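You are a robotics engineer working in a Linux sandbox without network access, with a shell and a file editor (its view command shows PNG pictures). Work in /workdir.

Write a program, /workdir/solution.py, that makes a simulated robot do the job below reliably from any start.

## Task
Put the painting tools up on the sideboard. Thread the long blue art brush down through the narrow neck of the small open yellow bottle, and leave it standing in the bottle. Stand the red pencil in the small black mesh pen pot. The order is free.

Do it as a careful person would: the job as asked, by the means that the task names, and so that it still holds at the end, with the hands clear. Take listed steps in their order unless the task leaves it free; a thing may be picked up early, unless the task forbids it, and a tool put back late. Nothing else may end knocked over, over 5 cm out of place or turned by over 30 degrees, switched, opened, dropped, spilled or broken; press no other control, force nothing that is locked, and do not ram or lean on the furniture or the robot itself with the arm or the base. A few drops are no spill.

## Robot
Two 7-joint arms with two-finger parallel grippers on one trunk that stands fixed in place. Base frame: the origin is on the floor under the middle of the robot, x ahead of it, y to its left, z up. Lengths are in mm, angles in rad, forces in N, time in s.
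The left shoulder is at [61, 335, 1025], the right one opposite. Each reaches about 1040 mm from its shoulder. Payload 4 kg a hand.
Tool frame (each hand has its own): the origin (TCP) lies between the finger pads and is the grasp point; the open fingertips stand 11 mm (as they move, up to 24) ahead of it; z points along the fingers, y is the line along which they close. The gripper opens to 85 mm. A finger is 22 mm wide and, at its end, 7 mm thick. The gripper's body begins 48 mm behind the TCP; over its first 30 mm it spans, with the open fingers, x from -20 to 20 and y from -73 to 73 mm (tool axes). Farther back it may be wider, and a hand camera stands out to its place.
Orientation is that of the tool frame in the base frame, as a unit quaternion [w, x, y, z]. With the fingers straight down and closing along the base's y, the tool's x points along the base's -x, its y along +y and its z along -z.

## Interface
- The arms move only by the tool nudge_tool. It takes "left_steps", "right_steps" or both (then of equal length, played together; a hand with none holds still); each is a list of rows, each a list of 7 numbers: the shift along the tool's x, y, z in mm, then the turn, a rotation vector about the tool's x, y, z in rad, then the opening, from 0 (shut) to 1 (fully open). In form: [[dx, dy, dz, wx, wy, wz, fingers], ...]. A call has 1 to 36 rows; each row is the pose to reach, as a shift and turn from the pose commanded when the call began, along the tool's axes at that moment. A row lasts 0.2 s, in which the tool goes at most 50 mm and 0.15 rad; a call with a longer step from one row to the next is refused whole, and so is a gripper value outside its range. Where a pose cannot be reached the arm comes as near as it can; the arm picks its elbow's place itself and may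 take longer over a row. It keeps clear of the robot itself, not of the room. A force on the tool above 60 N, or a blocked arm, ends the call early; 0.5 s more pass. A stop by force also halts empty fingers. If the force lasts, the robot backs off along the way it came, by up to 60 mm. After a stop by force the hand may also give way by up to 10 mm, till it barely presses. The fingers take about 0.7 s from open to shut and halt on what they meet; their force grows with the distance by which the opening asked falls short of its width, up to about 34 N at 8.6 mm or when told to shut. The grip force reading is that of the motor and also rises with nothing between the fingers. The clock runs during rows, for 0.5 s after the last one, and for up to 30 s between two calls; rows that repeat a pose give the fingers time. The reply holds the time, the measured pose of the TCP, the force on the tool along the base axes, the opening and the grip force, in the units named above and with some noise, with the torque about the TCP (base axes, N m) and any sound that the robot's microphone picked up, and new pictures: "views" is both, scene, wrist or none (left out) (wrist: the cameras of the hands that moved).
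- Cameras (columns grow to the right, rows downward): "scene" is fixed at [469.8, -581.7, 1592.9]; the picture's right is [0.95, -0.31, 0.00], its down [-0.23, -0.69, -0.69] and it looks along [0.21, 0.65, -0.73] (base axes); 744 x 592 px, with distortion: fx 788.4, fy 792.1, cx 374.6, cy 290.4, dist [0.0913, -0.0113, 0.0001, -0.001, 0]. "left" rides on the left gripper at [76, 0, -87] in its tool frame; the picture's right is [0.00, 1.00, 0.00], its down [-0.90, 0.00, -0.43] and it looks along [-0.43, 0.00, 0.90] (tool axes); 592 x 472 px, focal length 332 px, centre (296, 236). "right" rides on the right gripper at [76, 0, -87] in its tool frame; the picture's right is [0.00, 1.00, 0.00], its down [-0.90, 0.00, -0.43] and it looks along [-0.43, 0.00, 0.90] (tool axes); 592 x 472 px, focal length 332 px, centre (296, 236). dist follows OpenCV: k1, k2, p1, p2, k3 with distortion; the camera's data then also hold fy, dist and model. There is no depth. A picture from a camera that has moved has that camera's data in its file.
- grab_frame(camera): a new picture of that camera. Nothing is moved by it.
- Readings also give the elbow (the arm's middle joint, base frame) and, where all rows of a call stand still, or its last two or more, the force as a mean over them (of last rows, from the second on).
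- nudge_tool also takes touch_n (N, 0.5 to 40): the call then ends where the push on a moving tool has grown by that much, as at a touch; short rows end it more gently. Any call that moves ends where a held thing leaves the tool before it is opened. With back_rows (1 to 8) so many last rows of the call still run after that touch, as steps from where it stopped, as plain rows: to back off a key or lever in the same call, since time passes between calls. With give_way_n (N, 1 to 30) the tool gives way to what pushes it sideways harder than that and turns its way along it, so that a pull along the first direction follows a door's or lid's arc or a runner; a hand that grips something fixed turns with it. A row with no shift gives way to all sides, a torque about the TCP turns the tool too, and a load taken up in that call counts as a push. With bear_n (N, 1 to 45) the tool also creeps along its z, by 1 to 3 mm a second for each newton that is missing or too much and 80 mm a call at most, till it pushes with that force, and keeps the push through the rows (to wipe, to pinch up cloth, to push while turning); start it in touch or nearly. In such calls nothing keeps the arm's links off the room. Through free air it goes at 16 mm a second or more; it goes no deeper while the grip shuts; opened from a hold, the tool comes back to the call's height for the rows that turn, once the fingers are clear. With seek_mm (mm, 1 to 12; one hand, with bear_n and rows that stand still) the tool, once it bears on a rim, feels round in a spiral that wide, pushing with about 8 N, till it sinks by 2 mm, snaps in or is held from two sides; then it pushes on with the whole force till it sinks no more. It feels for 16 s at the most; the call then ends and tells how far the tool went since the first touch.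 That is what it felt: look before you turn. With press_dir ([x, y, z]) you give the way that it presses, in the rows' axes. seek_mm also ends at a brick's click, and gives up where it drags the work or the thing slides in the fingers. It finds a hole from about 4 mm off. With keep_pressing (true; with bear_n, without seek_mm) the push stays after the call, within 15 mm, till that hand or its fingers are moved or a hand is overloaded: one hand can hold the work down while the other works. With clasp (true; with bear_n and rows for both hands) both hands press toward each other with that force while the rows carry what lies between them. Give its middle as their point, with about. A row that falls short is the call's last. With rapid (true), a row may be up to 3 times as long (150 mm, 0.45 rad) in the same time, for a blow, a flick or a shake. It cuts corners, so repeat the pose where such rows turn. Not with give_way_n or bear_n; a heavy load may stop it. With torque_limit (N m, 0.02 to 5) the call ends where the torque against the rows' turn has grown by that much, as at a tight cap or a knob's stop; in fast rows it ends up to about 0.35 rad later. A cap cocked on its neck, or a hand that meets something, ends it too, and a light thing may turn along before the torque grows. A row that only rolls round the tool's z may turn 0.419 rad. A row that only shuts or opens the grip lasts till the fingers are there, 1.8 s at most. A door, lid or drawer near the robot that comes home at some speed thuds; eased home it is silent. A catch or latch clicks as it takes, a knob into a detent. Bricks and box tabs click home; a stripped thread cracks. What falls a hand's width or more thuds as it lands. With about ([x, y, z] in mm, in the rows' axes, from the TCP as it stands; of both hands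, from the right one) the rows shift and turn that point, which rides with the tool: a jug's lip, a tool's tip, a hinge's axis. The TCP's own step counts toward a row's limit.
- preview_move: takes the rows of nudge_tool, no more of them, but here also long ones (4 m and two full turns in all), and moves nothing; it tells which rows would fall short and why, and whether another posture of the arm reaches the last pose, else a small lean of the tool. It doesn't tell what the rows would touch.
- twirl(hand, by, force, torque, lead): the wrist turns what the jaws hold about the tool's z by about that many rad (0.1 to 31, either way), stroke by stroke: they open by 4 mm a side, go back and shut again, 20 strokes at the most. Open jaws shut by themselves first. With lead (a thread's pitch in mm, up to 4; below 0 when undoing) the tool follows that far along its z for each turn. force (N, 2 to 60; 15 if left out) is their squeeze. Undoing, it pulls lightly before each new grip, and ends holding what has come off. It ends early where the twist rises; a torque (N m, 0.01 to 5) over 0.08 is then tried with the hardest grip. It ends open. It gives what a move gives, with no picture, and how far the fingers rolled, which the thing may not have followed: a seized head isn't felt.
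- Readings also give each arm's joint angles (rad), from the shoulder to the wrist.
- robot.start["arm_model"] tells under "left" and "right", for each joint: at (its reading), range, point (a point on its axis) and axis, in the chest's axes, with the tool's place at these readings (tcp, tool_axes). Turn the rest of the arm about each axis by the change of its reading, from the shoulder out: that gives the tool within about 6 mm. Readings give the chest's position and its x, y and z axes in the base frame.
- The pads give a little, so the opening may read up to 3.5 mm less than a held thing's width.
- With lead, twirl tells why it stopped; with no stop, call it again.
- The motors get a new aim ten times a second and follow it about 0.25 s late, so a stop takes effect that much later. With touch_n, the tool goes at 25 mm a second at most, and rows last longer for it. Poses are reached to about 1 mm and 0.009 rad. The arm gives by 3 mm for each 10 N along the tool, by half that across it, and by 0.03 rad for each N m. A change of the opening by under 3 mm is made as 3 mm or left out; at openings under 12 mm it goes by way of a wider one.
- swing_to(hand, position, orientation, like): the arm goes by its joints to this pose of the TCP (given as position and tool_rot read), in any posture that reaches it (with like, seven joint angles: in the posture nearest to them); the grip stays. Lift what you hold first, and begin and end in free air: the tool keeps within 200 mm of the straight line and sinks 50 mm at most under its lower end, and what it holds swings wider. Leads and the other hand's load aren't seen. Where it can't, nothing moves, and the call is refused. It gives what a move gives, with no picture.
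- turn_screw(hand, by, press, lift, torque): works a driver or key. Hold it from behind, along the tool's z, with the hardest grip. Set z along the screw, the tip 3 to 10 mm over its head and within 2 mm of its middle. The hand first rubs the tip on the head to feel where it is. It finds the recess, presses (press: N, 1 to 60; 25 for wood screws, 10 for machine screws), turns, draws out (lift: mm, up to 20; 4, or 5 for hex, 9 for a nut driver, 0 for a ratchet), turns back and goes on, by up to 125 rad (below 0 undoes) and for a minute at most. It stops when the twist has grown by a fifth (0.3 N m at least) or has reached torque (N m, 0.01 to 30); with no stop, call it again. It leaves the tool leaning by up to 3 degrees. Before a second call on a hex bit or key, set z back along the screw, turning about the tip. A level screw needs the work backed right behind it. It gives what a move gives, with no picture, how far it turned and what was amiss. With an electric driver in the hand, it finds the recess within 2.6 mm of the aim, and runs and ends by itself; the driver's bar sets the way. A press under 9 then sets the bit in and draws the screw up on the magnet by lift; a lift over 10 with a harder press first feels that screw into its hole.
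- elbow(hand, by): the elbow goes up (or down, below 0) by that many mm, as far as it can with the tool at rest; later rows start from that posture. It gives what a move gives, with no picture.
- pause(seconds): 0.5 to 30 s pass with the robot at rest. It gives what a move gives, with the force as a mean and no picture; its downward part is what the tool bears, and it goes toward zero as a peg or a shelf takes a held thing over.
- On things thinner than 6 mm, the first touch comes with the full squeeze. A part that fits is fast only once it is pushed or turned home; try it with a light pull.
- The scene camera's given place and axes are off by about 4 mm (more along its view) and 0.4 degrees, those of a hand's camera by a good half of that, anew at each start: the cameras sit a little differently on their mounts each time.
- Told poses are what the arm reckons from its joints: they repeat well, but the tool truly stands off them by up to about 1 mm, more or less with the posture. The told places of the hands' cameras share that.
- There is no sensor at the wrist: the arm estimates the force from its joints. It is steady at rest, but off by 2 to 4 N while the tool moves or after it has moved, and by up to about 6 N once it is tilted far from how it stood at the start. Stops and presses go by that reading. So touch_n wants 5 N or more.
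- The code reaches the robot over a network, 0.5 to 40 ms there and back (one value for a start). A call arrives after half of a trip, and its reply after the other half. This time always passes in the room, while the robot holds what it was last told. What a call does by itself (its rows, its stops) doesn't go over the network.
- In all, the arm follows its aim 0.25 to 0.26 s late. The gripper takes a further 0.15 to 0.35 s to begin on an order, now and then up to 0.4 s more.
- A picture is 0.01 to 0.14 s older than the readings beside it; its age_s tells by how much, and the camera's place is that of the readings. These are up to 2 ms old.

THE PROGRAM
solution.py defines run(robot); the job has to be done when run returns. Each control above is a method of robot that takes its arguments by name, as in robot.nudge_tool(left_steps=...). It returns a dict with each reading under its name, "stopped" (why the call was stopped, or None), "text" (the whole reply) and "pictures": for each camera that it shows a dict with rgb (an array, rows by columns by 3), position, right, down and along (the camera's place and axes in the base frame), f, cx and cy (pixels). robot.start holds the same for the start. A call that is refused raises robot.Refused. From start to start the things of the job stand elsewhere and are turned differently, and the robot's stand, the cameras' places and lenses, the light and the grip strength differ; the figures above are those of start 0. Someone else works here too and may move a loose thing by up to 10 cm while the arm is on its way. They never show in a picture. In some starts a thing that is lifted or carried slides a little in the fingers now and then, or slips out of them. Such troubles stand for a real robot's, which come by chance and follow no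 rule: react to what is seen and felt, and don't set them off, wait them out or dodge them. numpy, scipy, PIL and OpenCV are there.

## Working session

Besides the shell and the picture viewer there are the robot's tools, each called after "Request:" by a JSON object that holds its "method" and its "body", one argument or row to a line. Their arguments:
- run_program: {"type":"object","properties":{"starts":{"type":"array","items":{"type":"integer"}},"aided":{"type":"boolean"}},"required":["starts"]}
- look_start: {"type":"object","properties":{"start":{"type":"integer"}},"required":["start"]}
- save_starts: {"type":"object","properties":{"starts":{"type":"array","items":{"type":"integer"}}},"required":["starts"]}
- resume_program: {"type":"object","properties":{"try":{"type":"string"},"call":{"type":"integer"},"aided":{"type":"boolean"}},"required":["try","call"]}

Start 0 reads:
t: 0.0
left_position: [439.7, 134.9, 1124.4]
left_tool_rot: [0.0, 0.0, 1.0, 0.001]
left_contact_force: [0.0, 0.0, 0.0]
left_wrist_torque: [0.0, 0.0, 0.0]
left_opening: 85.1
left_grasp_force: 0.0
left_joint angles: [0.099, 0.319, -0.552, 1.272, 0.168, 1.597, 2.517]
left_elbow: [189.0, 322.8, 1424.9]
right_position: [417.5, -192.6, 1115.5]
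right_tool_rot: [0.001, 0.0, 1.0, 0.0]
right_contact_force: [0.0, 0.0, 0.0]
right_wrist_torque: [0.0, 0.0, 0.0]
right_opening: 85.1
right_grasp_force: 0.0
right_joint angles: [-0.297, 0.257, -0.876, 1.433, 0.197, 1.539, 2.574]
right_elbow: [156.0, -367.1, 1433.0]
chest position: [0.1, 0.1, 1025.0]
chest axes: [[1.0, 0.0, 0.0], [0.0, 1.0, 0.0], [0.0, 0.0, 1.0]]
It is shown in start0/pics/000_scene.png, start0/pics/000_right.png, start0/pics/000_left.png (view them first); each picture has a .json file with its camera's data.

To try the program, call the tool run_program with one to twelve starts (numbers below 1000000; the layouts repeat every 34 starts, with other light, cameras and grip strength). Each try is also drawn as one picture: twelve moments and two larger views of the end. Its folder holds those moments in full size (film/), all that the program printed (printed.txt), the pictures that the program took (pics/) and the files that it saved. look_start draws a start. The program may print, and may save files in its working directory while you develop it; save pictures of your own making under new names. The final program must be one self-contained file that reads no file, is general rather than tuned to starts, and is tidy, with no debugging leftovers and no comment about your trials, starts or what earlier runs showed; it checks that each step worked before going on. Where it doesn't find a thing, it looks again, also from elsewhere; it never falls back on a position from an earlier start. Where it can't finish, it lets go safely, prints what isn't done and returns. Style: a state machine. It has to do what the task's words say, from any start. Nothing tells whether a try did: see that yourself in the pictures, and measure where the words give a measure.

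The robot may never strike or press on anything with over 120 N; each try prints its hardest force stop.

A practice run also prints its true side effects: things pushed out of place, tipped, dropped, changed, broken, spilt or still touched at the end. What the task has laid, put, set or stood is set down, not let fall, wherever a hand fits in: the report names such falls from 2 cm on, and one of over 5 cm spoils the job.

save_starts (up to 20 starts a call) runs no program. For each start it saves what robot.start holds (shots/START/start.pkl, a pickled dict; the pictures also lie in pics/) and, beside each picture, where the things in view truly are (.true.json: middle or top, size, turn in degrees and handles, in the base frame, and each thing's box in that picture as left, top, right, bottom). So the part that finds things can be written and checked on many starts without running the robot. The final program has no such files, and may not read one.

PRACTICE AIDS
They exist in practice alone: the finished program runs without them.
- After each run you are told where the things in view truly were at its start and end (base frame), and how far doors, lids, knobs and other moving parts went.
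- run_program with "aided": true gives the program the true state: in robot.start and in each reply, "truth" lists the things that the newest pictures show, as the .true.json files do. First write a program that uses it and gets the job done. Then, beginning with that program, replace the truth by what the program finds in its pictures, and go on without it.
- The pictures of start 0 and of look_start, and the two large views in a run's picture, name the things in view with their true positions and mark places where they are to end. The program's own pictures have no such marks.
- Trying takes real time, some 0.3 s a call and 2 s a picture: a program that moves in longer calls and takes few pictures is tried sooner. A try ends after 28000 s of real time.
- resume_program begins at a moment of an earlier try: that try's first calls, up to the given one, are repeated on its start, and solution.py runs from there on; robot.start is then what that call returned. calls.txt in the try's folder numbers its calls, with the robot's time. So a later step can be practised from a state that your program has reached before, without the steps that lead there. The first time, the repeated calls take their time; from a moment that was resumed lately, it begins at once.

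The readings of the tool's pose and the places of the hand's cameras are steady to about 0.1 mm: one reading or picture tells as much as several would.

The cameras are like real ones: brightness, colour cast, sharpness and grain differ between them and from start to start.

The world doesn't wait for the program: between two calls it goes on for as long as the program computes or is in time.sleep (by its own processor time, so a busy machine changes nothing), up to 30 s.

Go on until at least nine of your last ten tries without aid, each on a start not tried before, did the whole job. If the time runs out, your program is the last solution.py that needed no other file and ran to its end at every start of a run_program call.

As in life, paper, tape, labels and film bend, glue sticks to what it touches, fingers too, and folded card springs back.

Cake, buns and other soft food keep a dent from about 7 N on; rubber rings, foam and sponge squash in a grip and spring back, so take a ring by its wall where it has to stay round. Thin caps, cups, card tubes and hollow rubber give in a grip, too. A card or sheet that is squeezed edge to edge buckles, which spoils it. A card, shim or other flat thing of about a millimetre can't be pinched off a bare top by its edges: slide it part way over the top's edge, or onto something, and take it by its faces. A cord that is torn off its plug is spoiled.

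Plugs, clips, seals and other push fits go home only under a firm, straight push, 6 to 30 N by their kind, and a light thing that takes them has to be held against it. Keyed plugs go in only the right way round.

```bash
cd /workdir; ls -laR . | head -50; cat start0/pics/*.json; nproc; free -g; python3 -V
```

```text
.:
total 16
drwxr-xr-x  4 agent agent 4096 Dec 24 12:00 .
drwxr-xr-x 22 root  root  4096 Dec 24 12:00 ..
drwxr-xr-x  2 agent agent 4096 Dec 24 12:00 pics
drwxr-xr-x  3 agent agent 4096 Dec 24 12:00 start0

./pics:
total 8
drwxr-xr-x 2 agent agent 4096 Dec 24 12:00 .
drwxr-xr-x 4 agent agent 4096 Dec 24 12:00 ..

./start0:
total 12
drwxr-xr-x 3 agent agent 4096 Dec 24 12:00 .
drwxr-xr-x 4 agent agent 4096 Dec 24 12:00 ..
drwxr-xr-x 2 agent agent 4096 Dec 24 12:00 pics

./start0/pics:
total 1168
drwxr-xr-x 2 agent agent   4096 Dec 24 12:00 .
drwxr-xr-x 3 agent agent   4096 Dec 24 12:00 ..
-rw-r--r-- 1 agent agent    192 Jan  1  1970 000_left.json
-rw-r--r-- 1 agent agent 399707 Jan  1  1970 000_left.png
-rw-r--r-- 1 agent agent    194 Jan  1  1970 000_right.json
-rw-r--r-- 1 agent agent 302433 Jan  1  1970 000_right.png
-rw-r--r-- 1 agent agent    274 Jan  1  1970 000_scene.json
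-rw-r--r-- 1 agent agent 469555 Jan  1  1970 000_scene.png
{"position": [364.0, 135.3, 1211.3], "right": [0.0007, 1.0, 0.0037], "down": [0.9027, -0.0023, 0.4304], "along": [0.4305, 0.003, -0.9027], "f": 331.6, "cx": 296.0, "cy": 236.0, "age_s": 0.079}{"position": [342.2, -193.6, 1202.2], "right": [0.0012, 1.0, 0.0015], "down": [0.9018, -0.0017, 0.4321], "along": [0.4321, 0.0007, -0.9018], "f": 331.6, "cx": 296.0, "cy": 236.0, "age_s": 0.082}{"position": [469.8, -581.7, 1592.9], "right": [0.9505, -0.3108, 0.0], "down": [-0.2254, -0.6894, -0.6884], "along": [0.214, 0.6543, -0.7253], "f": 788.4, "cx": 374.6, "cy": 290.4, "fy": 792.1, "dist": [0.0913, -0.0113, 0.0001, -0.001, 0], "model": "radial", "age_s": 0.066}2
               total        used        free      shared  buff/cache   available
Mem:               3           0           3           0           0           3
Swap:              0           0           0
Python 3.13.15
```

View /workdir/start0/pics/000_scene.png

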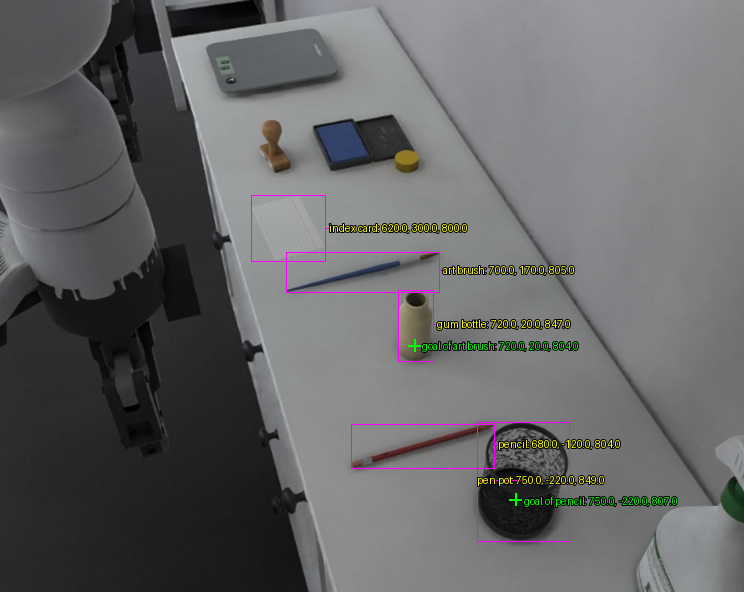

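View /workdir/start0/pics/000_right.png

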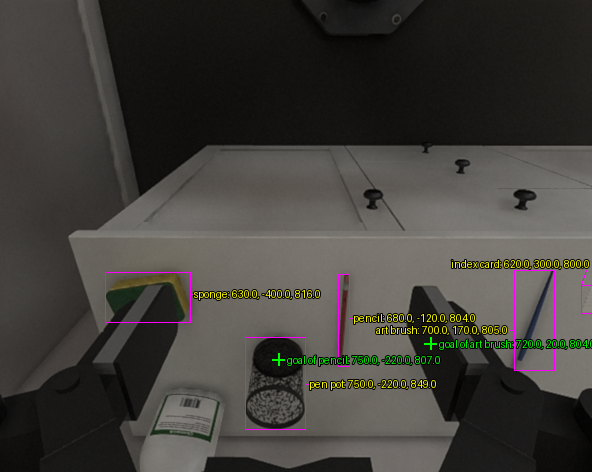

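View /workdir/start0/pics/000_left.png

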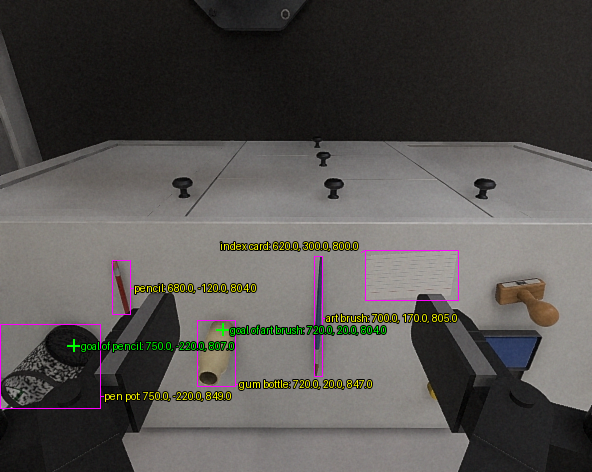

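Request:
{"method": "save_starts", "body": {
  "starts": [0,1,2,3,4,5,6,7,8,9,10,11,12,13,14,15,16,17,18,19]
}}

```text
shots/0: start.pkl, pics/000_scene.true.json, pics/000_right.true.json, pics/000_left.true.json
shots/1: start.pkl, pics/000_scene.true.json, pics/000_right.true.json, pics/000_left.true.json
shots/2: start.pkl, pics/000_scene.true.json, pics/000_right.true.json, pics/000_left.true.json
shots/3: start.pkl, pics/000_scene.true.json, pics/000_right.true.json, pics/000_left.true.json
shots/4: start.pkl, pics/000_scene.true.json, pics/000_right.true.json, pics/000_left.true.json
shots/5: start.pkl, pics/000_scene.true.json, pics/000_right.true.json, pics/000_left.true.json
shots/6: start.pkl, pics/000_scene.true.json, pics/000_right.true.json, pics/000_left.true.json
shots/7: start.pkl, pics/000_scene.true.json, pics/000_right.true.json, pics/000_left.true.json
shots/8: start.pkl, pics/000_scene.true.json, pics/000_right.true.json, pics/000_left.true.json
shots/9: start.pkl, pics/000_scene.true.json, pics/000_right.true.json, pics/000_left.true.json
shots/10: start.pkl, pics/000_scene.true.json, pics/000_right.true.json, pics/000_left.true.json
shots/11: start.pkl, pics/000_scene.true.json, pics/000_right.true.json, pics/000_left.true.json
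shots/12: start.pkl, pics/000_scene.true.json, pics/000_right.true.json, pics/000_left.true.json
shots/13: start.pkl, pics/000_scene.true.json, pics/000_right.true.json, pics/000_left.true.json
shots/14: start.pkl, pics/000_scene.true.json, pics/000_right.true.json, pics/000_left.true.json
shots/15: start.pkl, pics/000_scene.true.json, pics/000_right.true.json, pics/000_left.true.json
shots/16: start.pkl, pics/000_scene.true.json, pics/000_right.true.json, pics/000_left.true.json
shots/17: start.pkl, pics/000_scene.true.json, pics/000_right.true.json, pics/000_left.true.json
shots/18: start.pkl, pics/000_scene.true.json, pics/000_right.true.json, pics/000_left.true.json
shots/19: start.pkl, pics/000_scene.true.json, pics/000_right.true.json, pics/000_left.true.json
```

```bash
cd /workdir; ls -R shots/1; cat shots/1/pics/000_scene.true.json; echo; python3 -c "
import pickle
d=pickle.load(open('shots/1/start.pkl','rb'))
for k,v in d.items():
    if k=='pictures':
        for c,p in v.items():
            print(c,{a:(b.shape if a=='rgb' else b) for a,b in p.items()})
    else: print(k,repr(v))
"; pip list 2>/dev/null
```

```text
shots/1:
pics
start.pkl

shots/1/pics:
000_left.json
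000_left.png
000_left.true.json
000_right.json
000_right.png
000_right.true.json
000_scene.json
000_scene.png
000_scene.true.json
{"time_s": 0.0, "things": [{"name": "pencil", "centre": [680.0, -120.0, 804.0], "size": [172.0, 8.0, 8.0], "yaw": 0.0, "tilt": 0, "foot_top_z": [800.0, 808.0], "box": [251, 312, 351, 331]}, {"name": "pen pot", "centre": [750.0, -220.0, 849.0], "size": [80.0, 80.0, 98.0], "yaw": 0.0, "tilt": 0, "foot_top_z": [800.0, 898.0], "box": [225, 231, 279, 302]}, {"name": "art brush", "centre": [700.0, 170.0, 805.0], "size": [225.0, 9.0, 10.0], "yaw": 0.0, "tilt": 0, "foot_top_z": [800.0, 810.0], "box": [240, 468, 387, 495]}, {"name": "gum bottle", "centre": [720.0, 20.0, 847.0], "size": [42.0, 42.0, 94.0], "yaw": 0.0, "tilt": 0, "foot_top_z": [800.0, 894.0], "box": [272, 361, 301, 409]}, {"name": "index card", "centre": [620.0, 300.0, 800.0], "size": [127.0, 76.0, 0.0], "yaw": -86.0, "tilt": 0, "foot_top_z": [800.0, 800.0], "box": [346, 509, 420, 594]}]}
stopped None
text 't: 0.0\nleft_position: [429.6, 164.6, 1129.8]\nleft_tool_rot: [0.0, 0.001, 1.0, 0.0]\nleft_contact_force: [0.0, 0.0, 0.0]\nleft_wrist_torque: [0.0, 0.0, 0.0]\nleft_opening: 85.3\nleft_grasp_force: 0.0\nleft_joint angles: [-0.009, 0.265, -0.588, 1.326, 0.147, 1.592, 2.581]\nleft_elbow: [167.0, 336.9, 1431.9]\nright_position: [328.4, -183.2, 1215.4]\nright_tool_rot: [-0.001, 0.0, 1.0, 0.0]\nright_contact_force: [0.0, 0.0, 0.0]\nright_wrist_torque: [0.0, 0.0, 0.0]\nright_opening: 85.3\nright_grasp_force: 0.0\nright_joint angles: [0.511, 0.003, 0.016, 1.311, 0.0, 1.827, 2.646]\nright_elbow: [64.0, -334.0, 1445.9]\nchest position: [-0.0, 0.0, 1024.7]\nchest axes: [[1.0, 0.0, 0.0], [0.0, 1.0, 0.0], [0.0, 0.0, 1.0]]'
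t 0.0
left_position [429.6, 164.6, 1129.8]
left_tool_rot [0.0, 0.001, 1.0, 0.0]
left_contact_force [0.0, 0.0, 0.0]
left_wrist_torque [0.0, 0.0, 0.0]
left_opening 85.3
left_grasp_force 0.0
left_joint angles [-0.009, 0.265, -0.588, 1.326, 0.147, 1.592, 2.581]
left_elbow [167.0, 336.9, 1431.9]
right_position [328.4, -183.2, 1215.4]
right_tool_rot [-0.001, 0.0, 1.0, 0.0]
right_contact_force [0.0, 0.0, 0.0]
right_wrist_torque [0.0, 0.0, 0.0]
right_opening 85.3
right_grasp_force 0.0
right_joint angles [0.511, 0.003, 0.016, 1.311, 0.0, 1.827, 2.646]
right_elbow [64.0, -334.0, 1445.9]
chest position [-0.0, 0.0, 1024.7]
chest axes [[1.0, 0.0, 0.0], [0.0, 1.0, 0.0], [0.0, 0.0, 1.0]]
scene {'position': array([ 707.6,  651.9, 1965.7]), 'right': array([-0.9819,  0.1892,  0.    ]), 'down': array([ 0.1539,  0.7987, -0.5817]), 'along': array([-0.1101, -0.5711, -0.8134]), 'f': 788.4, 'cx': 374.6, 'cy': 290.4, 'fy': 792.1, 'dist': array([ 0.0913, -0.0113,  0.0001, -0.001 ,  0.    ]), 'model': 'radial', 'age_s': 0.1, 'rgb': (592, 744, 3)}
right {'position': array([ 253.7, -183. , 1302.5]), 'right': array([-1.e-04,  1.e+00,  2.e-04]), 'down': array([ 9.038e-01, -1.000e-04,  4.279e-01]), 'along': array([ 4.279e-01,  2.000e-04, -9.038e-01]), 'f': 331.6, 'cx': 296.0, 'cy': 236.0, 'age_s': 0.041, 'rgb': (472, 592, 3)}
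left {'position': array([ 353.6,  165. , 1216.8]), 'right': array([1.1e-03, 1.0e+00, 6.0e-04]), 'down': array([ 0.903 , -0.0013,  0.4295]), 'along': array([ 4.295e-01,  2.000e-04, -9.030e-01]), 'f': 331.6, 'cx': 296.0, 'cy': 236.0, 'age_s': 0.035, 'rgb': (472, 592, 3)}
arm_model {'left': {'at': [-0.00803, 0.26512, -0.58835, 1.32715, 0.14661, 1.59157, 2.58169], 'range': [[-3.05433, 3.05433], [-2.19911, 2.19911], [-3.05433, 3.05433], [0.03491, 2.53073], [-3.05433, 3.05433], [-2.04204, 2.04204], [-3.05433, 3.05433]], 'point': [[60.0, 330.0, -128.4], [60.0, 335.4, 0.0], [115.0, 342.2, 203.0], [166.8, 337.3, 407.0], [339.9, 221.1, 412.4], [429.4, 164.6, 414.6], [429.5, 164.5, 247.1]], 'axis': [[0.0, 0.0, -1.0], [-0.008, 1.0, 0.0], [0.262, 0.0021, 0.9651], [0.5289, 0.8361, -0.1454], [0.8466, -0.5318, 0.0213], [0.5319, 0.8468, 0.0006], [0.0008, 0.0002, -1.0]], 'slides': [False, False, False, False, False, False, False], 'tcp': [429.6, 164.6, 105.1], 'tool_axes': [[-1.0, 0.001, -0.0008], [0.001, 1.0, 0.0002], [0.0008, 0.0002, -1.0]]}, 'right': {'at': [0.51121, 0.00436, 0.01518, 1.31109, -0.0007, 1.82701, 2.6454], 'range': [[-3.05433, 3.05433], [-2.19911, 2.19911], [-3.05433, 3.05433], [0.03491, 2.53073], [-3.05433, 3.05433], [-2.04204, 2.04204], [-3.05433, 3.05433]], 'point': [[60.0, -330.0, -128.4], [62.6, -334.7, 0.0], [66.5, -339.8, 210.4], [64.3, -333.7, 420.8], [238.6, -232.2, 473.4], [328.7, -183.2, 500.2], [328.4, -183.0, 332.7]], 'axis': [[0.0, 0.0, 1.0], [-0.4892, 0.8722, 0.0], [-0.0038, -0.0021, -1.0], [-0.476, 0.8795, -0.0001], [-0.8509, -0.4605, -0.2526], [-0.4761, 0.8794, 0.0006], [0.001, -0.0001, 1.0]], 'slides': [False, False, False, False, False, False, False], 'tcp': [328.3, -183.0, 190.7], 'tool_axes': [[-1.0, 0.0, 0.001], [0.0, 1.0, 0.0001], [-0.001, 0.0001, -1.0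]]}}
```

Request:
{"method": "save_starts", "body": {
  "starts": [20,21,22,23,24,25,26,27,28,29,30,31,32,33,34,35,36,37,38,39]
}}

```text
shots/20: start.pkl, pics/000_scene.true.json, pics/000_right.true.json, pics/000_left.true.json
shots/21: start.pkl, pics/000_scene.true.json, pics/000_right.true.json, pics/000_left.true.json
shots/22: start.pkl, pics/000_scene.true.json, pics/000_right.true.json, pics/000_left.true.json
shots/23: start.pkl, pics/000_scene.true.json, pics/000_right.true.json, pics/000_left.true.json
shots/24: start.pkl, pics/000_scene.true.json, pics/000_right.true.json, pics/000_left.true.json
shots/25: start.pkl, pics/000_scene.true.json, pics/000_right.true.json, pics/000_left.true.json
shots/26: start.pkl, pics/000_scene.true.json, pics/000_right.true.json, pics/000_left.true.json
shots/27: start.pkl, pics/000_scene.true.json, pics/000_right.true.json, pics/000_left.true.json
shots/28: start.pkl, pics/000_scene.true.json, pics/000_right.true.json, pics/000_left.true.json
shots/29: start.pkl, pics/000_scene.true.json, pics/000_right.true.json, pics/000_left.true.json
shots/30: start.pkl, pics/000_scene.true.json, pics/000_right.true.json, pics/000_left.true.json
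shots/31: start.pkl, pics/000_scene.true.json, pics/000_right.true.json, pics/000_left.true.json
shots/32: start.pkl, pics/000_scene.true.json, pics/000_right.true.json, pics/000_left.true.json
shots/33: start.pkl, pics/000_scene.true.json, pics/000_right.true.json, pics/000_left.true.json
shots/34: start.pkl, pics/000_scene.true.json, pics/000_right.true.json, pics/000_left.true.json
shots/35: start.pkl, pics/000_scene.true.json, pics/000_right.true.json, pics/000_left.true.json
shots/36: start.pkl, pics/000_scene.true.json, pics/000_right.true.json, pics/000_left.true.json
shots/37: start.pkl, pics/000_scene.true.json, pics/000_right.true.json, pics/000_left.true.json
shots/38: start.pkl, pics/000_scene.true.json, pics/000_right.true.json, pics/000_left.true.json
shots/39: start.pkl, pics/000_scene.true.json, pics/000_right.true.json, pics/000_left.true.json
```

```bash
cd /workdir; python3 -c "
import pickle,json,glob
import numpy as np
for s in range(40):
    d=pickle.load(open(f'shots/{s}/start.pkl','rb'))
    T={}
    for c in ['scene','left','right']:
        for t in json.load(open(f'shots/{s}/pics/000_{c}.true.json'))['things']:
            T.setdefault(t['name'],t)
    print(s,'L',d['left_position'],'R',d['right_position'],'cam',d['pictures']['scene']['position'], d['chest position'])
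    for n,t in T.items(): print('    ',n,t['centre'],t['size'],t['yaw'],t['tilt'],t['foot_top_z'], {k:v for k,v in t.items() if k not in ('name','centre','size','yaw','tilt','foot_top_z','box')})
"; python3 -c "import cv2,scipy,numpy;print(cv2.__version__,scipy.__version__,numpy.__version__)"
```

```text
0 L [439.7, 134.9, 1124.4] R [417.5, -192.6, 1115.5] cam [ 469.8 -581.7 1592.9] [0.1, 0.1, 1025.0]
     pencil [680.0, -120.0, 804.0] [172.0, 8.0, 8.0] 0.0 0 [800.0, 808.0] {}
     pen pot [750.0, -220.0, 849.0] [80.0, 80.0, 98.0] 0.0 0 [800.0, 898.0] {}
     art brush [700.0, 170.0, 805.0] [225.0, 9.0, 10.0] 0.0 0 [800.0, 810.0] {}
     gum bottle [720.0, 20.0, 847.0] [42.0, 42.0, 94.0] 0.0 0 [800.0, 894.0] {}
     index card [620.0, 300.0, 800.0] [127.0, 76.0, 0.0] -86.0 0 [800.0, 800.0] {}
4.12.0 1.16.1 2.3.5Traceback (most recent call last):
  File "<string>", line 11, in <module>
    for n,t in T.items(): print('    ',n,t['centre'],t['size'],t['yaw'],t['tilt'],t['foot_top_z'], {k:v for k,v in t.items() if k not in ('name','centre','size','yaw','tilt','foot_top_z','box')})
                                                     ~^^^^^^^^
KeyError: 'size'
```

```bash
cd /workdir; python3 -c "
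import pickle,json,glob
import numpy as np
for s in range(40):
    d=pickle.load(open(f'shots/{s}/start.pkl','rb'))
    T={}
    for c in ['scene','left','right']:
        for t in json.load(open(f'shots/{s}/pics/000_{c}.true.json'))['things']:
            T.setdefault(t['name'],t)
    print(s,'L',d['left_position'],'R',d['right_position'],'cam',d['pictures']['scene']['position'], d['chest position'][2])
    for n,t in T.items(): print('    ',n,*[v for k,v in t.items() if k not in ('name','box','tilt')])
"
```

```text
0 L [439.7, 134.9, 1124.4] R [417.5, -192.6, 1115.5] cam [ 469.8 -581.7 1592.9] 1025.0
     pencil [680.0, -120.0, 804.0] [172.0, 8.0, 8.0] 0.0 [800.0, 808.0]
     pen pot [750.0, -220.0, 849.0] [80.0, 80.0, 98.0] 0.0 [800.0, 898.0]
     art brush [700.0, 170.0, 805.0] [225.0, 9.0, 10.0] 0.0 [800.0, 810.0]
     gum bottle [720.0, 20.0, 847.0] [42.0, 42.0, 94.0] 0.0 [800.0, 894.0]
     index card [620.0, 300.0, 800.0] [127.0, 76.0, 0.0] -86.0 [800.0, 800.0]
     sponge [630.0, -400.0, 816.0] [[652.0, -351.0, 817.0], [593.0, -361.0, 803.0], [608.0, -449.0, 803.0], [667.0, -439.0, 803.0]] 832.0
1 L [429.6, 164.6, 1129.8] R [328.4, -183.2, 1215.4] cam [ 707.6  651.9 1965.7] 1024.7
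     pencil [680.0, -120.0, 804.0] [172.0, 8.0, 8.0] 0.0 [800.0, 808.0]
     pen pot [750.0, -220.0, 849.0] [80.0, 80.0, 98.0] 0.0 [800.0, 898.0]
     art brush [700.0, 170.0, 805.0] [225.0, 9.0, 10.0] 0.0 [800.0, 810.0]
     gum bottle [720.0, 20.0, 847.0] [42.0, 42.0, 94.0] 0.0 [800.0, 894.0]
     index card [620.0, 300.0, 800.0] [127.0, 76.0, 0.0] -86.0 [800.0, 800.0]
2 L [438.0, 139.7, 1089.2] R [330.3, -180.5, 1187.0] cam [ 810.   917.4 1663.7] 1024.8
     pencil [680.0, -120.0, 804.0] [172.0, 8.0, 8.0] 0.0 [800.0, 808.0]
     pen pot [750.0, -220.0, 849.0] [80.0, 80.0, 98.0] 0.0 [800.0, 898.0]
     art brush [700.0, 170.0, 805.0] [225.0, 9.0, 10.0] 0.0 [800.0, 810.0]
     gum bottle [720.0, 20.0, 847.0] [42.0, 42.0, 94.0] 0.0 [800.0, 894.0]
     index card [620.0, 300.0, 800.0] [127.0, 76.0, 0.0] -86.0 [800.0, 800.0]
3 L [357.5, 116.6, 1166.0] R [339.8, -162.1, 1179.8] cam [ 793.9 -491.1 1674.9] 1024.7
     pencil [680.0, -120.0, 804.0] [172.0, 8.0, 8.0] 0.0 [800.0, 808.0]
     pen pot [750.0, -220.0, 849.0] [80.0, 80.0, 98.0] 0.0 [800.0, 898.0]
     art brush [700.0, 170.0, 805.0] [225.0, 9.0, 10.0] 0.0 [800.0, 810.0]
     gum bottle [720.0, 20.0, 847.0] [42.0, 42.0, 94.0] 0.0 [800.0, 894.0]
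4 L [361.8, 103.5, 1182.6] R [430.7, -161.0, 1145.0] cam [ 834.3  632.  1421.7] 1024.8
     pencil [680.0, -120.0, 804.0] [172.0, 8.0, 8.0] 0.0 [800.0, 808.0]
     pen pot [750.0, -220.0, 849.0] [80.0, 80.0, 98.0] 0.0 [800.0, 898.0]
     art brush [700.0, 170.0, 805.0] [225.0, 9.0, 10.0] 0.0 [800.0, 810.0]
     gum bottle [720.0, 20.0, 847.0] [42.0, 42.0, 94.0] 0.0 [800.0, 894.0]
5 L [345.4, 149.2, 1195.0] R [350.7, -136.2, 1194.9] cam [ 681.3 -553.4 1650.3] 1024.8
     pencil [680.0, -120.0, 804.0] [172.0, 8.0, 8.0] 0.0 [800.0, 808.0]
     pen pot [750.0, -220.0, 849.0] [80.0, 80.0, 98.0] 0.0 [800.0, 898.0]
     art brush [700.0, 170.0, 805.0] [225.0, 9.0, 10.0] 0.0 [800.0, 810.0]
     gum bottle [720.0, 20.0, 847.0] [42.0, 42.0, 94.0] 0.0 [800.0, 894.0]
6 L [444.0, 120.0, 1132.0] R [435.8, -323.4, 1125.7] cam [ 754.4  588.6 1901. ] 1024.8
     pencil [680.0, -220.0, 804.0] [172.0, 8.0, 8.0] 0.0 [800.0, 808.0]
     pen pot [750.0, -320.0, 849.0] [80.0, 80.0, 98.0] 0.0 [800.0, 898.0]
     art brush [700.0, 70.0, 805.0] [225.0, 9.0, 10.0] 0.0 [800.0, 810.0]
     gum bottle [720.0, -80.0, 847.0] [42.0, 42.0, 94.0] 0.0 [800.0, 894.0]
     index card [620.0, 200.0, 800.0] [127.0, 76.0, 0.0] -86.0 [800.0, 800.0]
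     sponge [630.0, -500.0, 816.0] [[652.0, -451.0, 817.0], [593.0, -461.0, 803.0], [608.0, -549.0, 803.0], [667.0, -539.0, 803.0]] 832.0
     rubber stamp [640.0, 360.0, 839.0] [62.0, 32.0, 78.0] -80.0 [800.0, 878.0] [[640.0, 360.0, 861.0]]
7 L [352.2, 132.8, 1152.4] R [413.3, -199.9, 1115.2] cam [ 540.1  520.6 1621. ] 1024.6
     pencil [680.0, -120.0, 804.0] [172.0, 8.0, 8.0] 0.0 [800.0, 808.0]
     pen pot [750.0, -220.0, 849.0] [80.0, 80.0, 98.0] 0.0 [800.0, 898.0]
     art brush [700.0, 170.0, 805.0] [225.0, 9.0, 10.0] 0.0 [800.0, 810.0]
     gum bottle [720.0, 20.0, 847.0] [42.0, 42.0, 94.0] 0.0 [800.0, 894.0]
     sponge [630.0, -400.0, 816.0] [[652.0, -351.0, 817.0], [593.0, -361.0, 803.0], [608.0, -449.0, 803.0], [667.0, -439.0, 803.0]] 832.0
8 L [419.4, 187.8, 1112.2] R [437.8, -141.0, 1089.4] cam [ 587.   605.9 1557.3] 1024.8
     pencil [680.0, -70.0, 804.0] [172.0, 8.0, 8.0] 0.0 [800.0, 808.0]
     pen pot [750.0, -170.0, 849.0] [80.0, 80.0, 98.0] 0.0 [800.0, 898.0]
     art brush [700.0, 220.0, 805.0] [225.0, 9.0, 10.0] 0.0 [800.0, 810.0]
     gum bottle [720.0, 70.0, 847.0] [42.0, 42.0, 94.0] 0.0 [800.0, 894.0]
     sponge [630.0, -350.0, 816.0] [[652.0, -301.0, 817.0], [593.0, -311.0, 803.0], [608.0, -399.0, 803.0], [667.0, -389.0, 803.0]] 832.0
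     index card [620.0, 350.0, 800.0] [127.0, 76.0, 0.0] -86.0 [800.0, 800.0]
9 L [439.7, 133.9, 1138.7] R [403.4, -221.7, 1156.4] cam [ 838.6 -609.1 1576.4] 1025.0
     pencil [680.0, -170.0, 804.0] [172.0, 8.0, 8.0] 0.0 [800.0, 808.0]
     pen pot [750.0, -270.0, 849.0] [80.0, 80.0, 98.0] 0.0 [800.0, 898.0]
     art brush [700.0, 120.0, 805.0] [225.0, 9.0, 10.0] 0.0 [800.0, 810.0]
     gum bottle [720.0, -30.0, 847.0] [42.0, 42.0, 94.0] 0.0 [800.0, 894.0]
     index card [620.0, 250.0, 800.0] [127.0, 76.0, 0.0] -86.0 [800.0, 800.0]
10 L [343.0, 154.8, 1164.5] R [346.8, -145.7, 1206.5] cam [ 616.5  485.1 1655.9] 1024.7
     pencil [680.0, -120.0, 804.0] [172.0, 8.0, 8.0] 0.0 [800.0, 808.0]
     pen pot [750.0, -220.0, 849.0] [80.0, 80.0, 98.0] 0.0 [800.0, 898.0]
     art brush [700.0, 170.0, 805.0] [225.0, 9.0, 10.0] 0.0 [800.0, 810.0]
     gum bottle [720.0, 20.0, 847.0] [42.0, 42.0, 94.0] 0.0 [800.0, 894.0]
11 L [451.4, 87.9, 1116.0] R [381.1, -257.4, 1137.7] cam [ 826.4  498.7 1477.6] 1024.8
     pencil [680.0, -220.0, 804.0] [172.0, 8.0, 8.0] 0.0 [800.0, 808.0]
     pen pot [750.0, -320.0, 849.0] [80.0, 80.0, 98.0] 0.0 [800.0, 898.0]
     art brush [700.0, 70.0, 805.0] [225.0, 9.0, 10.0] 0.0 [800.0, 810.0]
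     gum bottle [720.0, -80.0, 847.0] [42.0, 42.0, 94.0] 0.0 [800.0, 894.0]
     index card [620.0, 200.0, 800.0] [127.0, 76.0, 0.0] -86.0 [800.0, 800.0]
     rubber stamp [640.0, 360.0, 839.0] [62.0, 32.0, 78.0] -80.0 [800.0, 878.0] [[640.0, 360.0, 861.0]]
12 L [418.1, 190.4, 1156.5] R [410.8, -205.6, 1156.9] cam [ 796.   582.8 1555.4] 1024.7
     pencil [680.0, -70.0, 804.0] [172.0, 8.0, 8.0] 0.0 [800.0, 808.0]
     pen pot [750.0, -170.0, 849.0] [80.0, 80.0, 98.0] 0.0 [800.0, 898.0]
     art brush [700.0, 220.0, 805.0] [225.0, 9.0, 10.0] 0.0 [800.0, 810.0]
     gum bottle [720.0, 70.0, 847.0] [42.0, 42.0, 94.0] 0.0 [800.0, 894.0]
     sponge [630.0, -350.0, 816.0] [[652.0, -301.0, 817.0], [593.0, -311.0, 803.0], [608.0, -399.0, 803.0], [667.0, -389.0, 803.0]] 832.0
     index card [620.0, 350.0, 800.0] [127.0, 76.0, 0.0] -86.0 [800.0, 800.0]
13 L [442.7, 124.8, 1089.2] R [401.4, -225.2, 1168.0] cam [ 795.6  402.7 1669. ] 1024.9
     pencil [680.0, -120.0, 804.0] [172.0, 8.0, 8.0] 0.0 [800.0, 808.0]
     pen pot [750.0, -220.0, 849.0] [80.0, 80.0, 98.0] 0.0 [800.0, 898.0]
     art brush [700.0, 170.0, 805.0] [225.0, 9.0, 10.0] 0.0 [800.0, 810.0]
     gum bottle [720.0, 20.0, 847.0] [42.0, 42.0, 94.0] 0.0 [800.0, 894.0]
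     index card [620.0, 300.0, 800.0] [127.0, 76.0, 0.0] -86.0 [800.0, 800.0]
14 L [437.6, 141.2, 1124.3] R [396.5, -232.7, 1155.6] cam [ 727.2 -525.6 1653.3] 1025.0
     pencil [680.0, -120.0, 804.0] [172.0, 8.0, 8.0] 0.0 [800.0, 808.0]
     pen pot [750.0, -220.0, 849.0] [80.0, 80.0, 98.0] 0.0 [800.0, 898.0]
     art brush [700.0, 170.0, 805.0] [225.0, 9.0, 10.0] 0.0 [800.0, 810.0]
     gum bottle [720.0, 20.0, 847.0] [42.0, 42.0, 94.0] 0.0 [800.0, 894.0]
     index card [620.0, 300.0, 800.0] [127.0, 76.0, 0.0] -86.0 [800.0, 800.0]
     sponge [630.0, -400.0, 816.0] [[652.0, -351.0, 817.0], [593.0, -361.0, 803.0], [608.0, -449.0, 803.0], [667.0, -439.0, 803.0]] 832.0
15 L [426.7, 172.2, 1114.6] R [347.2, -144.8, 1195.1] cam [ 766.5  594.  1513.8] 1024.8
     pencil [680.0, -120.0, 804.0] [172.0, 8.0, 8.0] 0.0 [800.0, 808.0]
     pen pot [750.0, -220.0, 849.0] [80.0, 80.0, 98.0] 0.0 [800.0, 898.0]
     art brush [700.0, 170.0, 805.0] [225.0, 9.0, 10.0] 0.0 [800.0, 810.0]
     gum bottle [720.0, 20.0, 847.0] [42.0, 42.0, 94.0] 0.0 [800.0, 894.0]
     index card [620.0, 300.0, 800.0] [127.0, 76.0, 0.0] -86.0 [800.0, 800.0]
16 L [360.9, 109.4, 1161.9] R [426.2, -172.9, 1088.9] cam [ 825.7  611.2 1459.7] 1024.7
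     pencil [680.0, -120.0, 804.0] [172.0, 8.0, 8.0] 0.0 [800.0, 808.0]
     pen pot [750.0, -220.0, 849.0] [80.0, 80.0, 98.0] 0.0 [800.0, 898.0]
     art brush [700.0, 170.0, 805.0] [225.0, 9.0, 10.0] 0.0 [800.0, 810.0]
     gum bottle [720.0, 20.0, 847.0] [42.0, 42.0, 94.0] 0.0 [800.0, 894.0]
     sponge [630.0, -400.0, 816.0] [[652.0, -351.0, 817.0], [593.0, -361.0, 803.0], [608.0, -449.0, 803.0], [667.0, -439.0, 803.0]] 832.0
17 L [431.8, 158.4, 1136.3] R [324.3, -190.7, 1204.9] cam [ 790.5 -553.9 1632.1] 1024.9
     pencil [680.0, -120.0, 804.0] [172.0, 8.0, 8.0] 0.0 [800.0, 808.0]
     pen pot [750.0, -220.0, 849.0] [80.0, 80.0, 98.0] 0.0 [800.0, 898.0]
     art brush [700.0, 170.0, 805.0] [225.0, 9.0, 10.0] 0.0 [800.0, 810.0]
     gum bottle [720.0, 20.0, 847.0] [42.0, 42.0, 94.0] 0.0 [800.0, 894.0]
     index card [620.0, 300.0, 800.0] [127.0, 76.0, 0.0] -86.0 [800.0, 800.0]
18 L [398.9, 227.7, 1116.7] R [447.8, -105.2, 1117.2] cam [ 795.3  773.8 1912.7] 1024.8
     pencil [680.0, -20.0, 804.0] [172.0, 8.0, 8.0] 0.0 [800.0, 808.0]
     pen pot [750.0, -120.0, 849.0] [80.0, 80.0, 98.0] 0.0 [800.0, 898.0]
     art brush [700.0, 270.0, 805.0] [225.0, 9.0, 10.0] 0.0 [800.0, 810.0]
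     gum bottle [720.0, 120.0, 847.0] [42.0, 42.0, 94.0] 0.0 [800.0, 894.0]
     sponge [630.0, -300.0, 816.0] [[652.0, -251.0, 817.0], [593.0, -261.0, 803.0], [608.0, -349.0, 803.0], [667.0, -339.0, 803.0]] 832.0
     index card [620.0, 400.0, 800.0] [127.0, 76.0, 0.0] -86.0 [800.0, 800.0]
19 L [348.5, 139.8, 1192.6] R [336.5, -169.0, 1174.1] cam [ 646.5  585.3 1558.3] 1024.9
     pencil [680.0, -120.0, 804.0] [172.0, 8.0, 8.0] 0.0 [800.0, 808.0]
     pen pot [750.0, -220.0, 849.0] [80.0, 80.0, 98.0] 0.0 [800.0, 898.0]
     art brush [700.0, 170.0, 805.0] [225.0, 9.0, 10.0] 0.0 [800.0, 810.0]
     gum bottle [720.0, 20.0, 847.0] [42.0, 42.0, 94.0] 0.0 [800.0, 894.0]
20 L [348.2, 142.6, 1193.4] R [422.7, -181.3, 1152.0] cam [ 798.8 -651.8 1524.1] 1024.7
     pencil [680.0, -120.0, 804.0] [172.0, 8.0, 8.0] 0.0 [800.0, 808.0]
     pen pot [750.0, -220.0, 849.0] [80.0, 80.0, 98.0] 0.0 [800.0, 898.0]
     art brush [700.0, 170.0, 805.0] [225.0, 9.0, 10.0] 0.0 [800.0, 810.0]
     gum bottle [720.0, 20.0, 847.0] [42.0, 42.0, 94.0] 0.0 [800.0, 894.0]
21 L [357.0, 119.5, 1161.8] R [393.8, -237.0, 1145.5] cam [ 653.  -576.5 1662.9] 1024.8
     pencil [680.0, -170.0, 804.0] [172.0, 8.0, 8.0] 0.0 [800.0, 808.0]
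     pen pot [750.0, -270.0, 849.0] [80.0, 80.0, 98.0] 0.0 [800.0, 898.0]
     art brush [700.0, 120.0, 805.0] [225.0, 9.0, 10.0] 0.0 [800.0, 810.0]
     gum bottle [720.0, -30.0, 847.0] [42.0, 42.0, 94.0] 0.0 [800.0, 894.0]
22 L [343.2, 154.1, 1196.7] R [331.1, -178.1, 1213.9] cam [ 808.8  478.6 1622.2] 1024.8
     pencil [680.0, -120.0, 804.0] [172.0, 8.0, 8.0] 0.0 [800.0, 808.0]
     pen pot [750.0, -220.0, 849.0] [80.0, 80.0, 98.0] 0.0 [800.0, 898.0]
     art brush [700.0, 170.0, 805.0] [225.0, 9.0, 10.0] 0.0 [800.0, 810.0]
     gum bottle [720.0, 20.0, 847.0] [42.0, 42.0, 94.0] 0.0 [800.0, 894.0]
23 L [437.2, 142.7, 1089.1] R [422.5, -182.0, 1132.5] cam [ 679.5 -624.3 1563.5] 1024.8
     pencil [680.0, -120.0, 804.0] [172.0, 8.0, 8.0] 0.0 [800.0, 808.0]
     pen pot [750.0, -220.0, 849.0] [80.0, 80.0, 98.0] 0.0 [800.0, 898.0]
     art brush [700.0, 170.0, 805.0] [225.0, 9.0, 10.0] 0.0 [800.0, 810.0]
     gum bottle [720.0, 20.0, 847.0] [42.0, 42.0, 94.0] 0.0 [800.0, 894.0]
     index card [620.0, 300.0, 800.0] [127.0, 76.0, 0.0] -86.0 [800.0, 800.0]
     sponge [630.0, -400.0, 816.0] [[652.0, -351.0, 817.0], [593.0, -361.0, 803.0], [608.0, -449.0, 803.0], [667.0, -439.0, 803.0]] 832.0
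24 L [358.9, 112.6, 1150.6] R [391.7, -241.4, 1139.6] cam [ 619.6 -660.  1624.3] 1024.8
     pencil [680.0, -220.0, 804.0] [172.0, 8.0, 8.0] 0.0 [800.0, 808.0]
     pen pot [750.0, -320.0, 849.0] [80.0, 80.0, 98.0] 0.0 [800.0, 898.0]
     art brush [700.0, 70.0, 805.0] [225.0, 9.0, 10.0] 0.0 [800.0, 810.0]
     gum bottle [720.0, -80.0, 847.0] [42.0, 42.0, 94.0] 0.0 [800.0, 894.0]
     index card [620.0, 200.0, 800.0] [127.0, 76.0, 0.0] -86.0 [800.0, 800.0]
25 L [362.3, 101.2, 1167.4] R [412.1, -204.1, 1138.5] cam [ 746.5  517.7 1599.6] 1024.8
     pencil [680.0, -120.0, 804.0] [172.0, 8.0, 8.0] 0.0 [800.0, 808.0]
     pen pot [750.0, -220.0, 849.0] [80.0, 80.0, 98.0] 0.0 [800.0, 898.0]
     art brush [700.0, 170.0, 805.0] [225.0, 9.0, 10.0] 0.0 [800.0, 810.0]
     gum bottle [720.0, 20.0, 847.0] [42.0, 42.0, 94.0] 0.0 [800.0, 894.0]
     sponge [630.0, -400.0, 816.0] [[652.0, -351.0, 817.0], [593.0, -361.0, 803.0], [608.0, -449.0, 803.0], [667.0, -439.0, 803.0]] 832.0
26 L [433.7, 152.6, 1088.8] R [381.9, -256.8, 1114.4] cam [ 788.8 -584.  1647.3] 1024.6
     pencil [730.0, -170.0, 804.0] [172.0, 8.0, 8.0] 0.0 [800.0, 808.0]
     pen pot [800.0, -270.0, 849.0] [80.0, 80.0, 98.0] 0.0 [800.0, 898.0]
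     art brush [750.0, 120.0, 805.0] [225.0, 9.0, 10.0] 0.0 [800.0, 810.0]
     gum bottle [770.0, -30.0, 847.0] [42.0, 42.0, 94.0] 0.0 [800.0, 894.0]
     index card [670.0, 250.0, 800.0] [127.0, 76.0, 0.0] -86.0 [800.0, 800.0]
     rubber stamp [690.0, 410.0, 839.0] [62.0, 32.0, 78.0] -80.0 [800.0, 878.0] [[690.0, 410.0, 861.0]]
27 L [424.6, 175.1, 1089.2] R [343.3, -154.7, 1185.0] cam [ 728.4  654.  1513.9] 1024.7
     pencil [680.0, -70.0, 804.0] [172.0, 8.0, 8.0] 0.0 [800.0, 808.0]
     pen pot [750.0, -170.0, 849.0] [80.0, 80.0, 98.0] 0.0 [800.0, 898.0]
     art brush [700.0, 220.0, 805.0] [225.0, 9.0, 10.0] 0.0 [800.0, 810.0]
     gum bottle [720.0, 70.0, 847.0] [42.0, 42.0, 94.0] 0.0 [800.0, 894.0]
     index card [620.0, 350.0, 800.0] [127.0, 76.0, 0.0] -86.0 [800.0, 800.0]
28 L [382.8, 254.7, 1143.3] R [364.5, -92.3, 1179.0] cam [ 755.9  726.3 1465.8] 1024.9
     pencil [680.0, -20.0, 804.0] [172.0, 8.0, 8.0] 0.0 [800.0, 808.0]
     pen pot [750.0, -120.0, 849.0] [80.0, 80.0, 98.0] 0.0 [800.0, 898.0]
     art brush [700.0, 270.0, 805.0] [225.0, 9.0, 10.0] 0.0 [800.0, 810.0]
     gum bottle [720.0, 120.0, 847.0] [42.0, 42.0, 94.0] 0.0 [800.0, 894.0]
     index card [620.0, 400.0, 800.0] [127.0, 76.0, 0.0] -86.0 [800.0, 800.0]
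29 L [324.0, 190.3, 1187.1] R [356.1, -120.8, 1194.8] cam [ 806.8 -453.7 1632.9] 1024.6
     pencil [680.0, -20.0, 804.0] [172.0, 8.0, 8.0] 0.0 [800.0, 808.0]
     pen pot [750.0, -120.0, 849.0] [80.0, 80.0, 98.0] 0.0 [800.0, 898.0]
     art brush [700.0, 270.0, 805.0] [225.0, 9.0, 10.0] 0.0 [800.0, 810.0]
     gum bottle [720.0, 120.0, 847.0] [42.0, 42.0, 94.0] 0.0 [800.0, 894.0]
30 L [402.2, 222.9, 1129.9] R [352.9, -130.3, 1163.8] cam [ 759.8 -467.7 1669.3] 1024.8
     pencil [680.0, -70.0, 804.0] [172.0, 8.0, 8.0] 0.0 [800.0, 808.0]
     pen pot [750.0, -170.0, 849.0] [80.0, 80.0, 98.0] 0.0 [800.0, 898.0]
     art brush [700.0, 220.0, 805.0] [225.0, 9.0, 10.0] 0.0 [800.0, 810.0]
     gum bottle [720.0, 70.0, 847.0] [42.0, 42.0, 94.0] 0.0 [800.0, 894.0]
     index card [620.0, 350.0, 800.0] [127.0, 76.0, 0.0] -86.0 [800.0, 800.0]
31 L [452.7, 80.9, 1088.8] R [390.2, -243.5, 1132.1] cam [ 659.4 -712.2 1557.7] 1024.6
     pencil [680.0, -220.0, 804.0] [172.0, 8.0, 8.0] 0.0 [800.0, 808.0]
     pen pot [750.0, -320.0, 849.0] [80.0, 80.0, 98.0] 0.0 [800.0, 898.0]
     art brush [700.0, 70.0, 805.0] [225.0, 9.0, 10.0] 0.0 [800.0, 810.0]
     gum bottle [720.0, -80.0, 847.0] [42.0, 42.0, 94.0] 0.0 [800.0, 894.0]
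     index card [620.0, 200.0, 800.0] [127.0, 76.0, 0.0] -86.0 [800.0, 800.0]
     rubber stamp [640.0, 360.0, 839.0] [62.0, 32.0, 78.0] -80.0 [800.0, 878.0] [[640.0, 360.0, 861.0]]
32 L [361.4, 104.9, 1152.3] R [405.9, -216.6, 1173.7] cam [ 785.7  764.9 1845.8] 1024.7
     pencil [680.0, -120.0, 804.0] [172.0, 8.0, 8.0] 0.0 [800.0, 808.0]
     pen pot [750.0, -220.0, 849.0] [80.0, 80.0, 98.0] 0.0 [800.0, 898.0]
     art brush [700.0, 170.0, 805.0] [225.0, 9.0, 10.0] 0.0 [800.0, 810.0]
     gum bottle [720.0, 20.0, 847.0] [42.0, 42.0, 94.0] 0.0 [800.0, 894.0]
33 L [412.5, 202.9, 1144.2] R [352.8, -131.0, 1158.7] cam [ 776.1  646.6 1503.5] 1024.7
     pencil [680.0, -70.0, 804.0] [172.0, 8.0, 8.0] 0.0 [800.0, 808.0]
     pen pot [750.0, -170.0, 849.0] [80.0, 80.0, 98.0] 0.0 [800.0, 898.0]
     art brush [700.0, 220.0, 805.0] [225.0, 9.0, 10.0] 0.0 [800.0, 810.0]
     gum bottle [720.0, 70.0, 847.0] [42.0, 42.0, 94.0] 0.0 [800.0, 894.0]
     index card [620.0, 350.0, 800.0] [127.0, 76.0, 0.0] -86.0 [800.0, 800.0]
34 L [424.9, 176.2, 1089.3] R [405.6, -217.2, 1150.9] cam [ 701.2  614.7 1484.3] 1024.8
     pencil [680.0, -120.0, 804.0] [172.0, 8.0, 8.0] 0.0 [800.0, 808.0]
     pen pot [750.0, -220.0, 849.0] [80.0, 80.0, 98.0] 0.0 [800.0, 898.0]
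     art brush [700.0, 170.0, 805.0] [225.0, 9.0, 10.0] 0.0 [800.0, 810.0]
     gum bottle [720.0, 20.0, 847.0] [42.0, 42.0, 94.0] 0.0 [800.0, 894.0]
     index card [620.0, 300.0, 800.0] [127.0, 76.0, 0.0] -86.0 [800.0, 800.0]
     rubber stamp [640.0, 460.0, 839.0] [62.0, 32.0, 78.0] -80.0 [800.0, 878.0] [[640.0, 460.0, 861.0]]
     sponge [630.0, -400.0, 816.0] [[652.0, -351.0, 817.0], [593.0, -361.0, 803.0], [608.0, -449.0, 803.0], [667.0, -439.0, 803.0]] 832.0
35 L [430.3, 162.3, 1139.7] R [416.0, -196.2, 1141.6] cam [ 756.4 -494.4 1665.4] 1024.8
     pencil [680.0, -120.0, 804.0] [172.0, 8.0, 8.0] 0.0 [800.0, 808.0]
     pen pot [750.0, -220.0, 849.0] [80.0, 80.0, 98.0] 0.0 [800.0, 898.0]
     art brush [700.0, 170.0, 805.0] [225.0, 9.0, 10.0] 0.0 [800.0, 810.0]
     gum bottle [720.0, 20.0, 847.0] [42.0, 42.0, 94.0] 0.0 [800.0, 894.0]
     index card [620.0, 300.0, 800.0] [127.0, 76.0, 0.0] -86.0 [800.0, 800.0]
     sponge [630.0, -400.0, 816.0] [[652.0, -351.0, 817.0], [593.0, -361.0, 803.0], [608.0, -449.0, 803.0], [667.0, -439.0, 803.0]] 832.0
36 L [344.0, 151.8, 1187.9] R [343.1, -155.5, 1163.1] cam [ 820.3 -589.4 1583.8] 1024.6
     pencil [680.0, -120.0, 804.0] [172.0, 8.0, 8.0] 0.0 [800.0, 808.0]
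     pen pot [750.0, -220.0, 849.0] [80.0, 80.0, 98.0] 0.0 [800.0, 898.0]
     art brush [700.0, 170.0, 805.0] [225.0, 9.0, 10.0] 0.0 [800.0, 810.0]
     gum bottle [720.0, 20.0, 847.0] [42.0, 42.0, 94.0] 0.0 [800.0, 894.0]
37 L [439.9, 134.0, 1128.8] R [413.7, -201.0, 1120.5] cam [ 700.5  597.8 1504.1] 1024.6
     pencil [680.0, -120.0, 804.0] [172.0, 8.0, 8.0] 0.0 [800.0, 808.0]
     pen pot [750.0, -220.0, 849.0] [80.0, 80.0, 98.0] 0.0 [800.0, 898.0]
     art brush [700.0, 170.0, 805.0] [225.0, 9.0, 10.0] 0.0 [800.0, 810.0]
     gum bottle [720.0, 20.0, 847.0] [42.0, 42.0, 94.0] 0.0 [800.0, 894.0]
     index card [620.0, 300.0, 800.0] [127.0, 76.0, 0.0] -86.0 [800.0, 800.0]
     sponge [630.0, -400.0, 816.0] [[652.0, -351.0, 817.0], [593.0, -361.0, 803.0], [608.0, -449.0, 803.0], [667.0, -439.0, 803.0]] 832.0
38 L [357.0, 119.2, 1182.1] R [404.8, -217.8, 1111.1] cam [ 816.4 -640.9 1526.9] 1024.9
     pencil [680.0, -120.0, 804.0] [172.0, 8.0, 8.0] 0.0 [800.0, 808.0]
     pen pot [750.0, -220.0, 849.0] [80.0, 80.0, 98.0] 0.0 [800.0, 898.0]
     art brush [700.0, 170.0, 805.0] [225.0, 9.0, 10.0] 0.0 [800.0, 810.0]
     gum bottle [720.0, 20.0, 847.0] [42.0, 42.0, 94.0] 0.0 [800.0, 894.0]
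     sponge [630.0, -400.0, 816.0] [[652.0, -351.0, 817.0], [593.0, -361.0, 803.0], [608.0, -449.0, 803.0], [667.0, -439.0, 803.0]] 832.0
39 L [440.4, 131.8, 1089.1] R [421.5, -183.1, 1089.1] cam [ 759.5  831.6 1761.3] 1024.8
     pencil [680.0, -120.0, 804.0] [172.0, 8.0, 8.0] 0.0 [800.0, 808.0]
     pen pot [750.0, -220.0, 849.0] [80.0, 80.0, 98.0] 0.0 [800.0, 898.0]
     art brush [700.0, 170.0, 805.0] [225.0, 9.0, 10.0] 0.0 [800.0, 810.0]
     gum bottle [720.0, 20.0, 847.0] [42.0, 42.0, 94.0] 0.0 [800.0, 894.0]
     index card [620.0, 300.0, 800.0] [127.0, 76.0, 0.0] -86.0 [800.0, 800.0]
     sponge [630.0, -400.0, 816.0] [[652.0, -351.0, 817.0], [593.0, -361.0, 803.0], [608.0, -449.0, 803.0], [667.0, -439.0, 803.0]] 832.0
```

```bash
cd /workdir; mkdir -p dev; python3 -c "
import cv2,numpy as np
for k,cam in enumerate(['scene','left']):
  for part in range(2):
    ims=[]
    for s in range(part*20,part*20+20):
        im=cv2.imread(f'shots/{s}/pics/000_{cam}.png'); im=cv2.resize(im,(372,296),interpolation=cv2.INTER_AREA); cv2.putText(im,str(s),(5,20),0,0.7,(0,255,255),2); ims.append(im)
    cv2.imwrite(f'dev/m_{cam}{part}.png',np.vstack([np.hstack(ims[i*5:i*5+5]) for i in range(4)]))
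"
```

```text
(no output)
```

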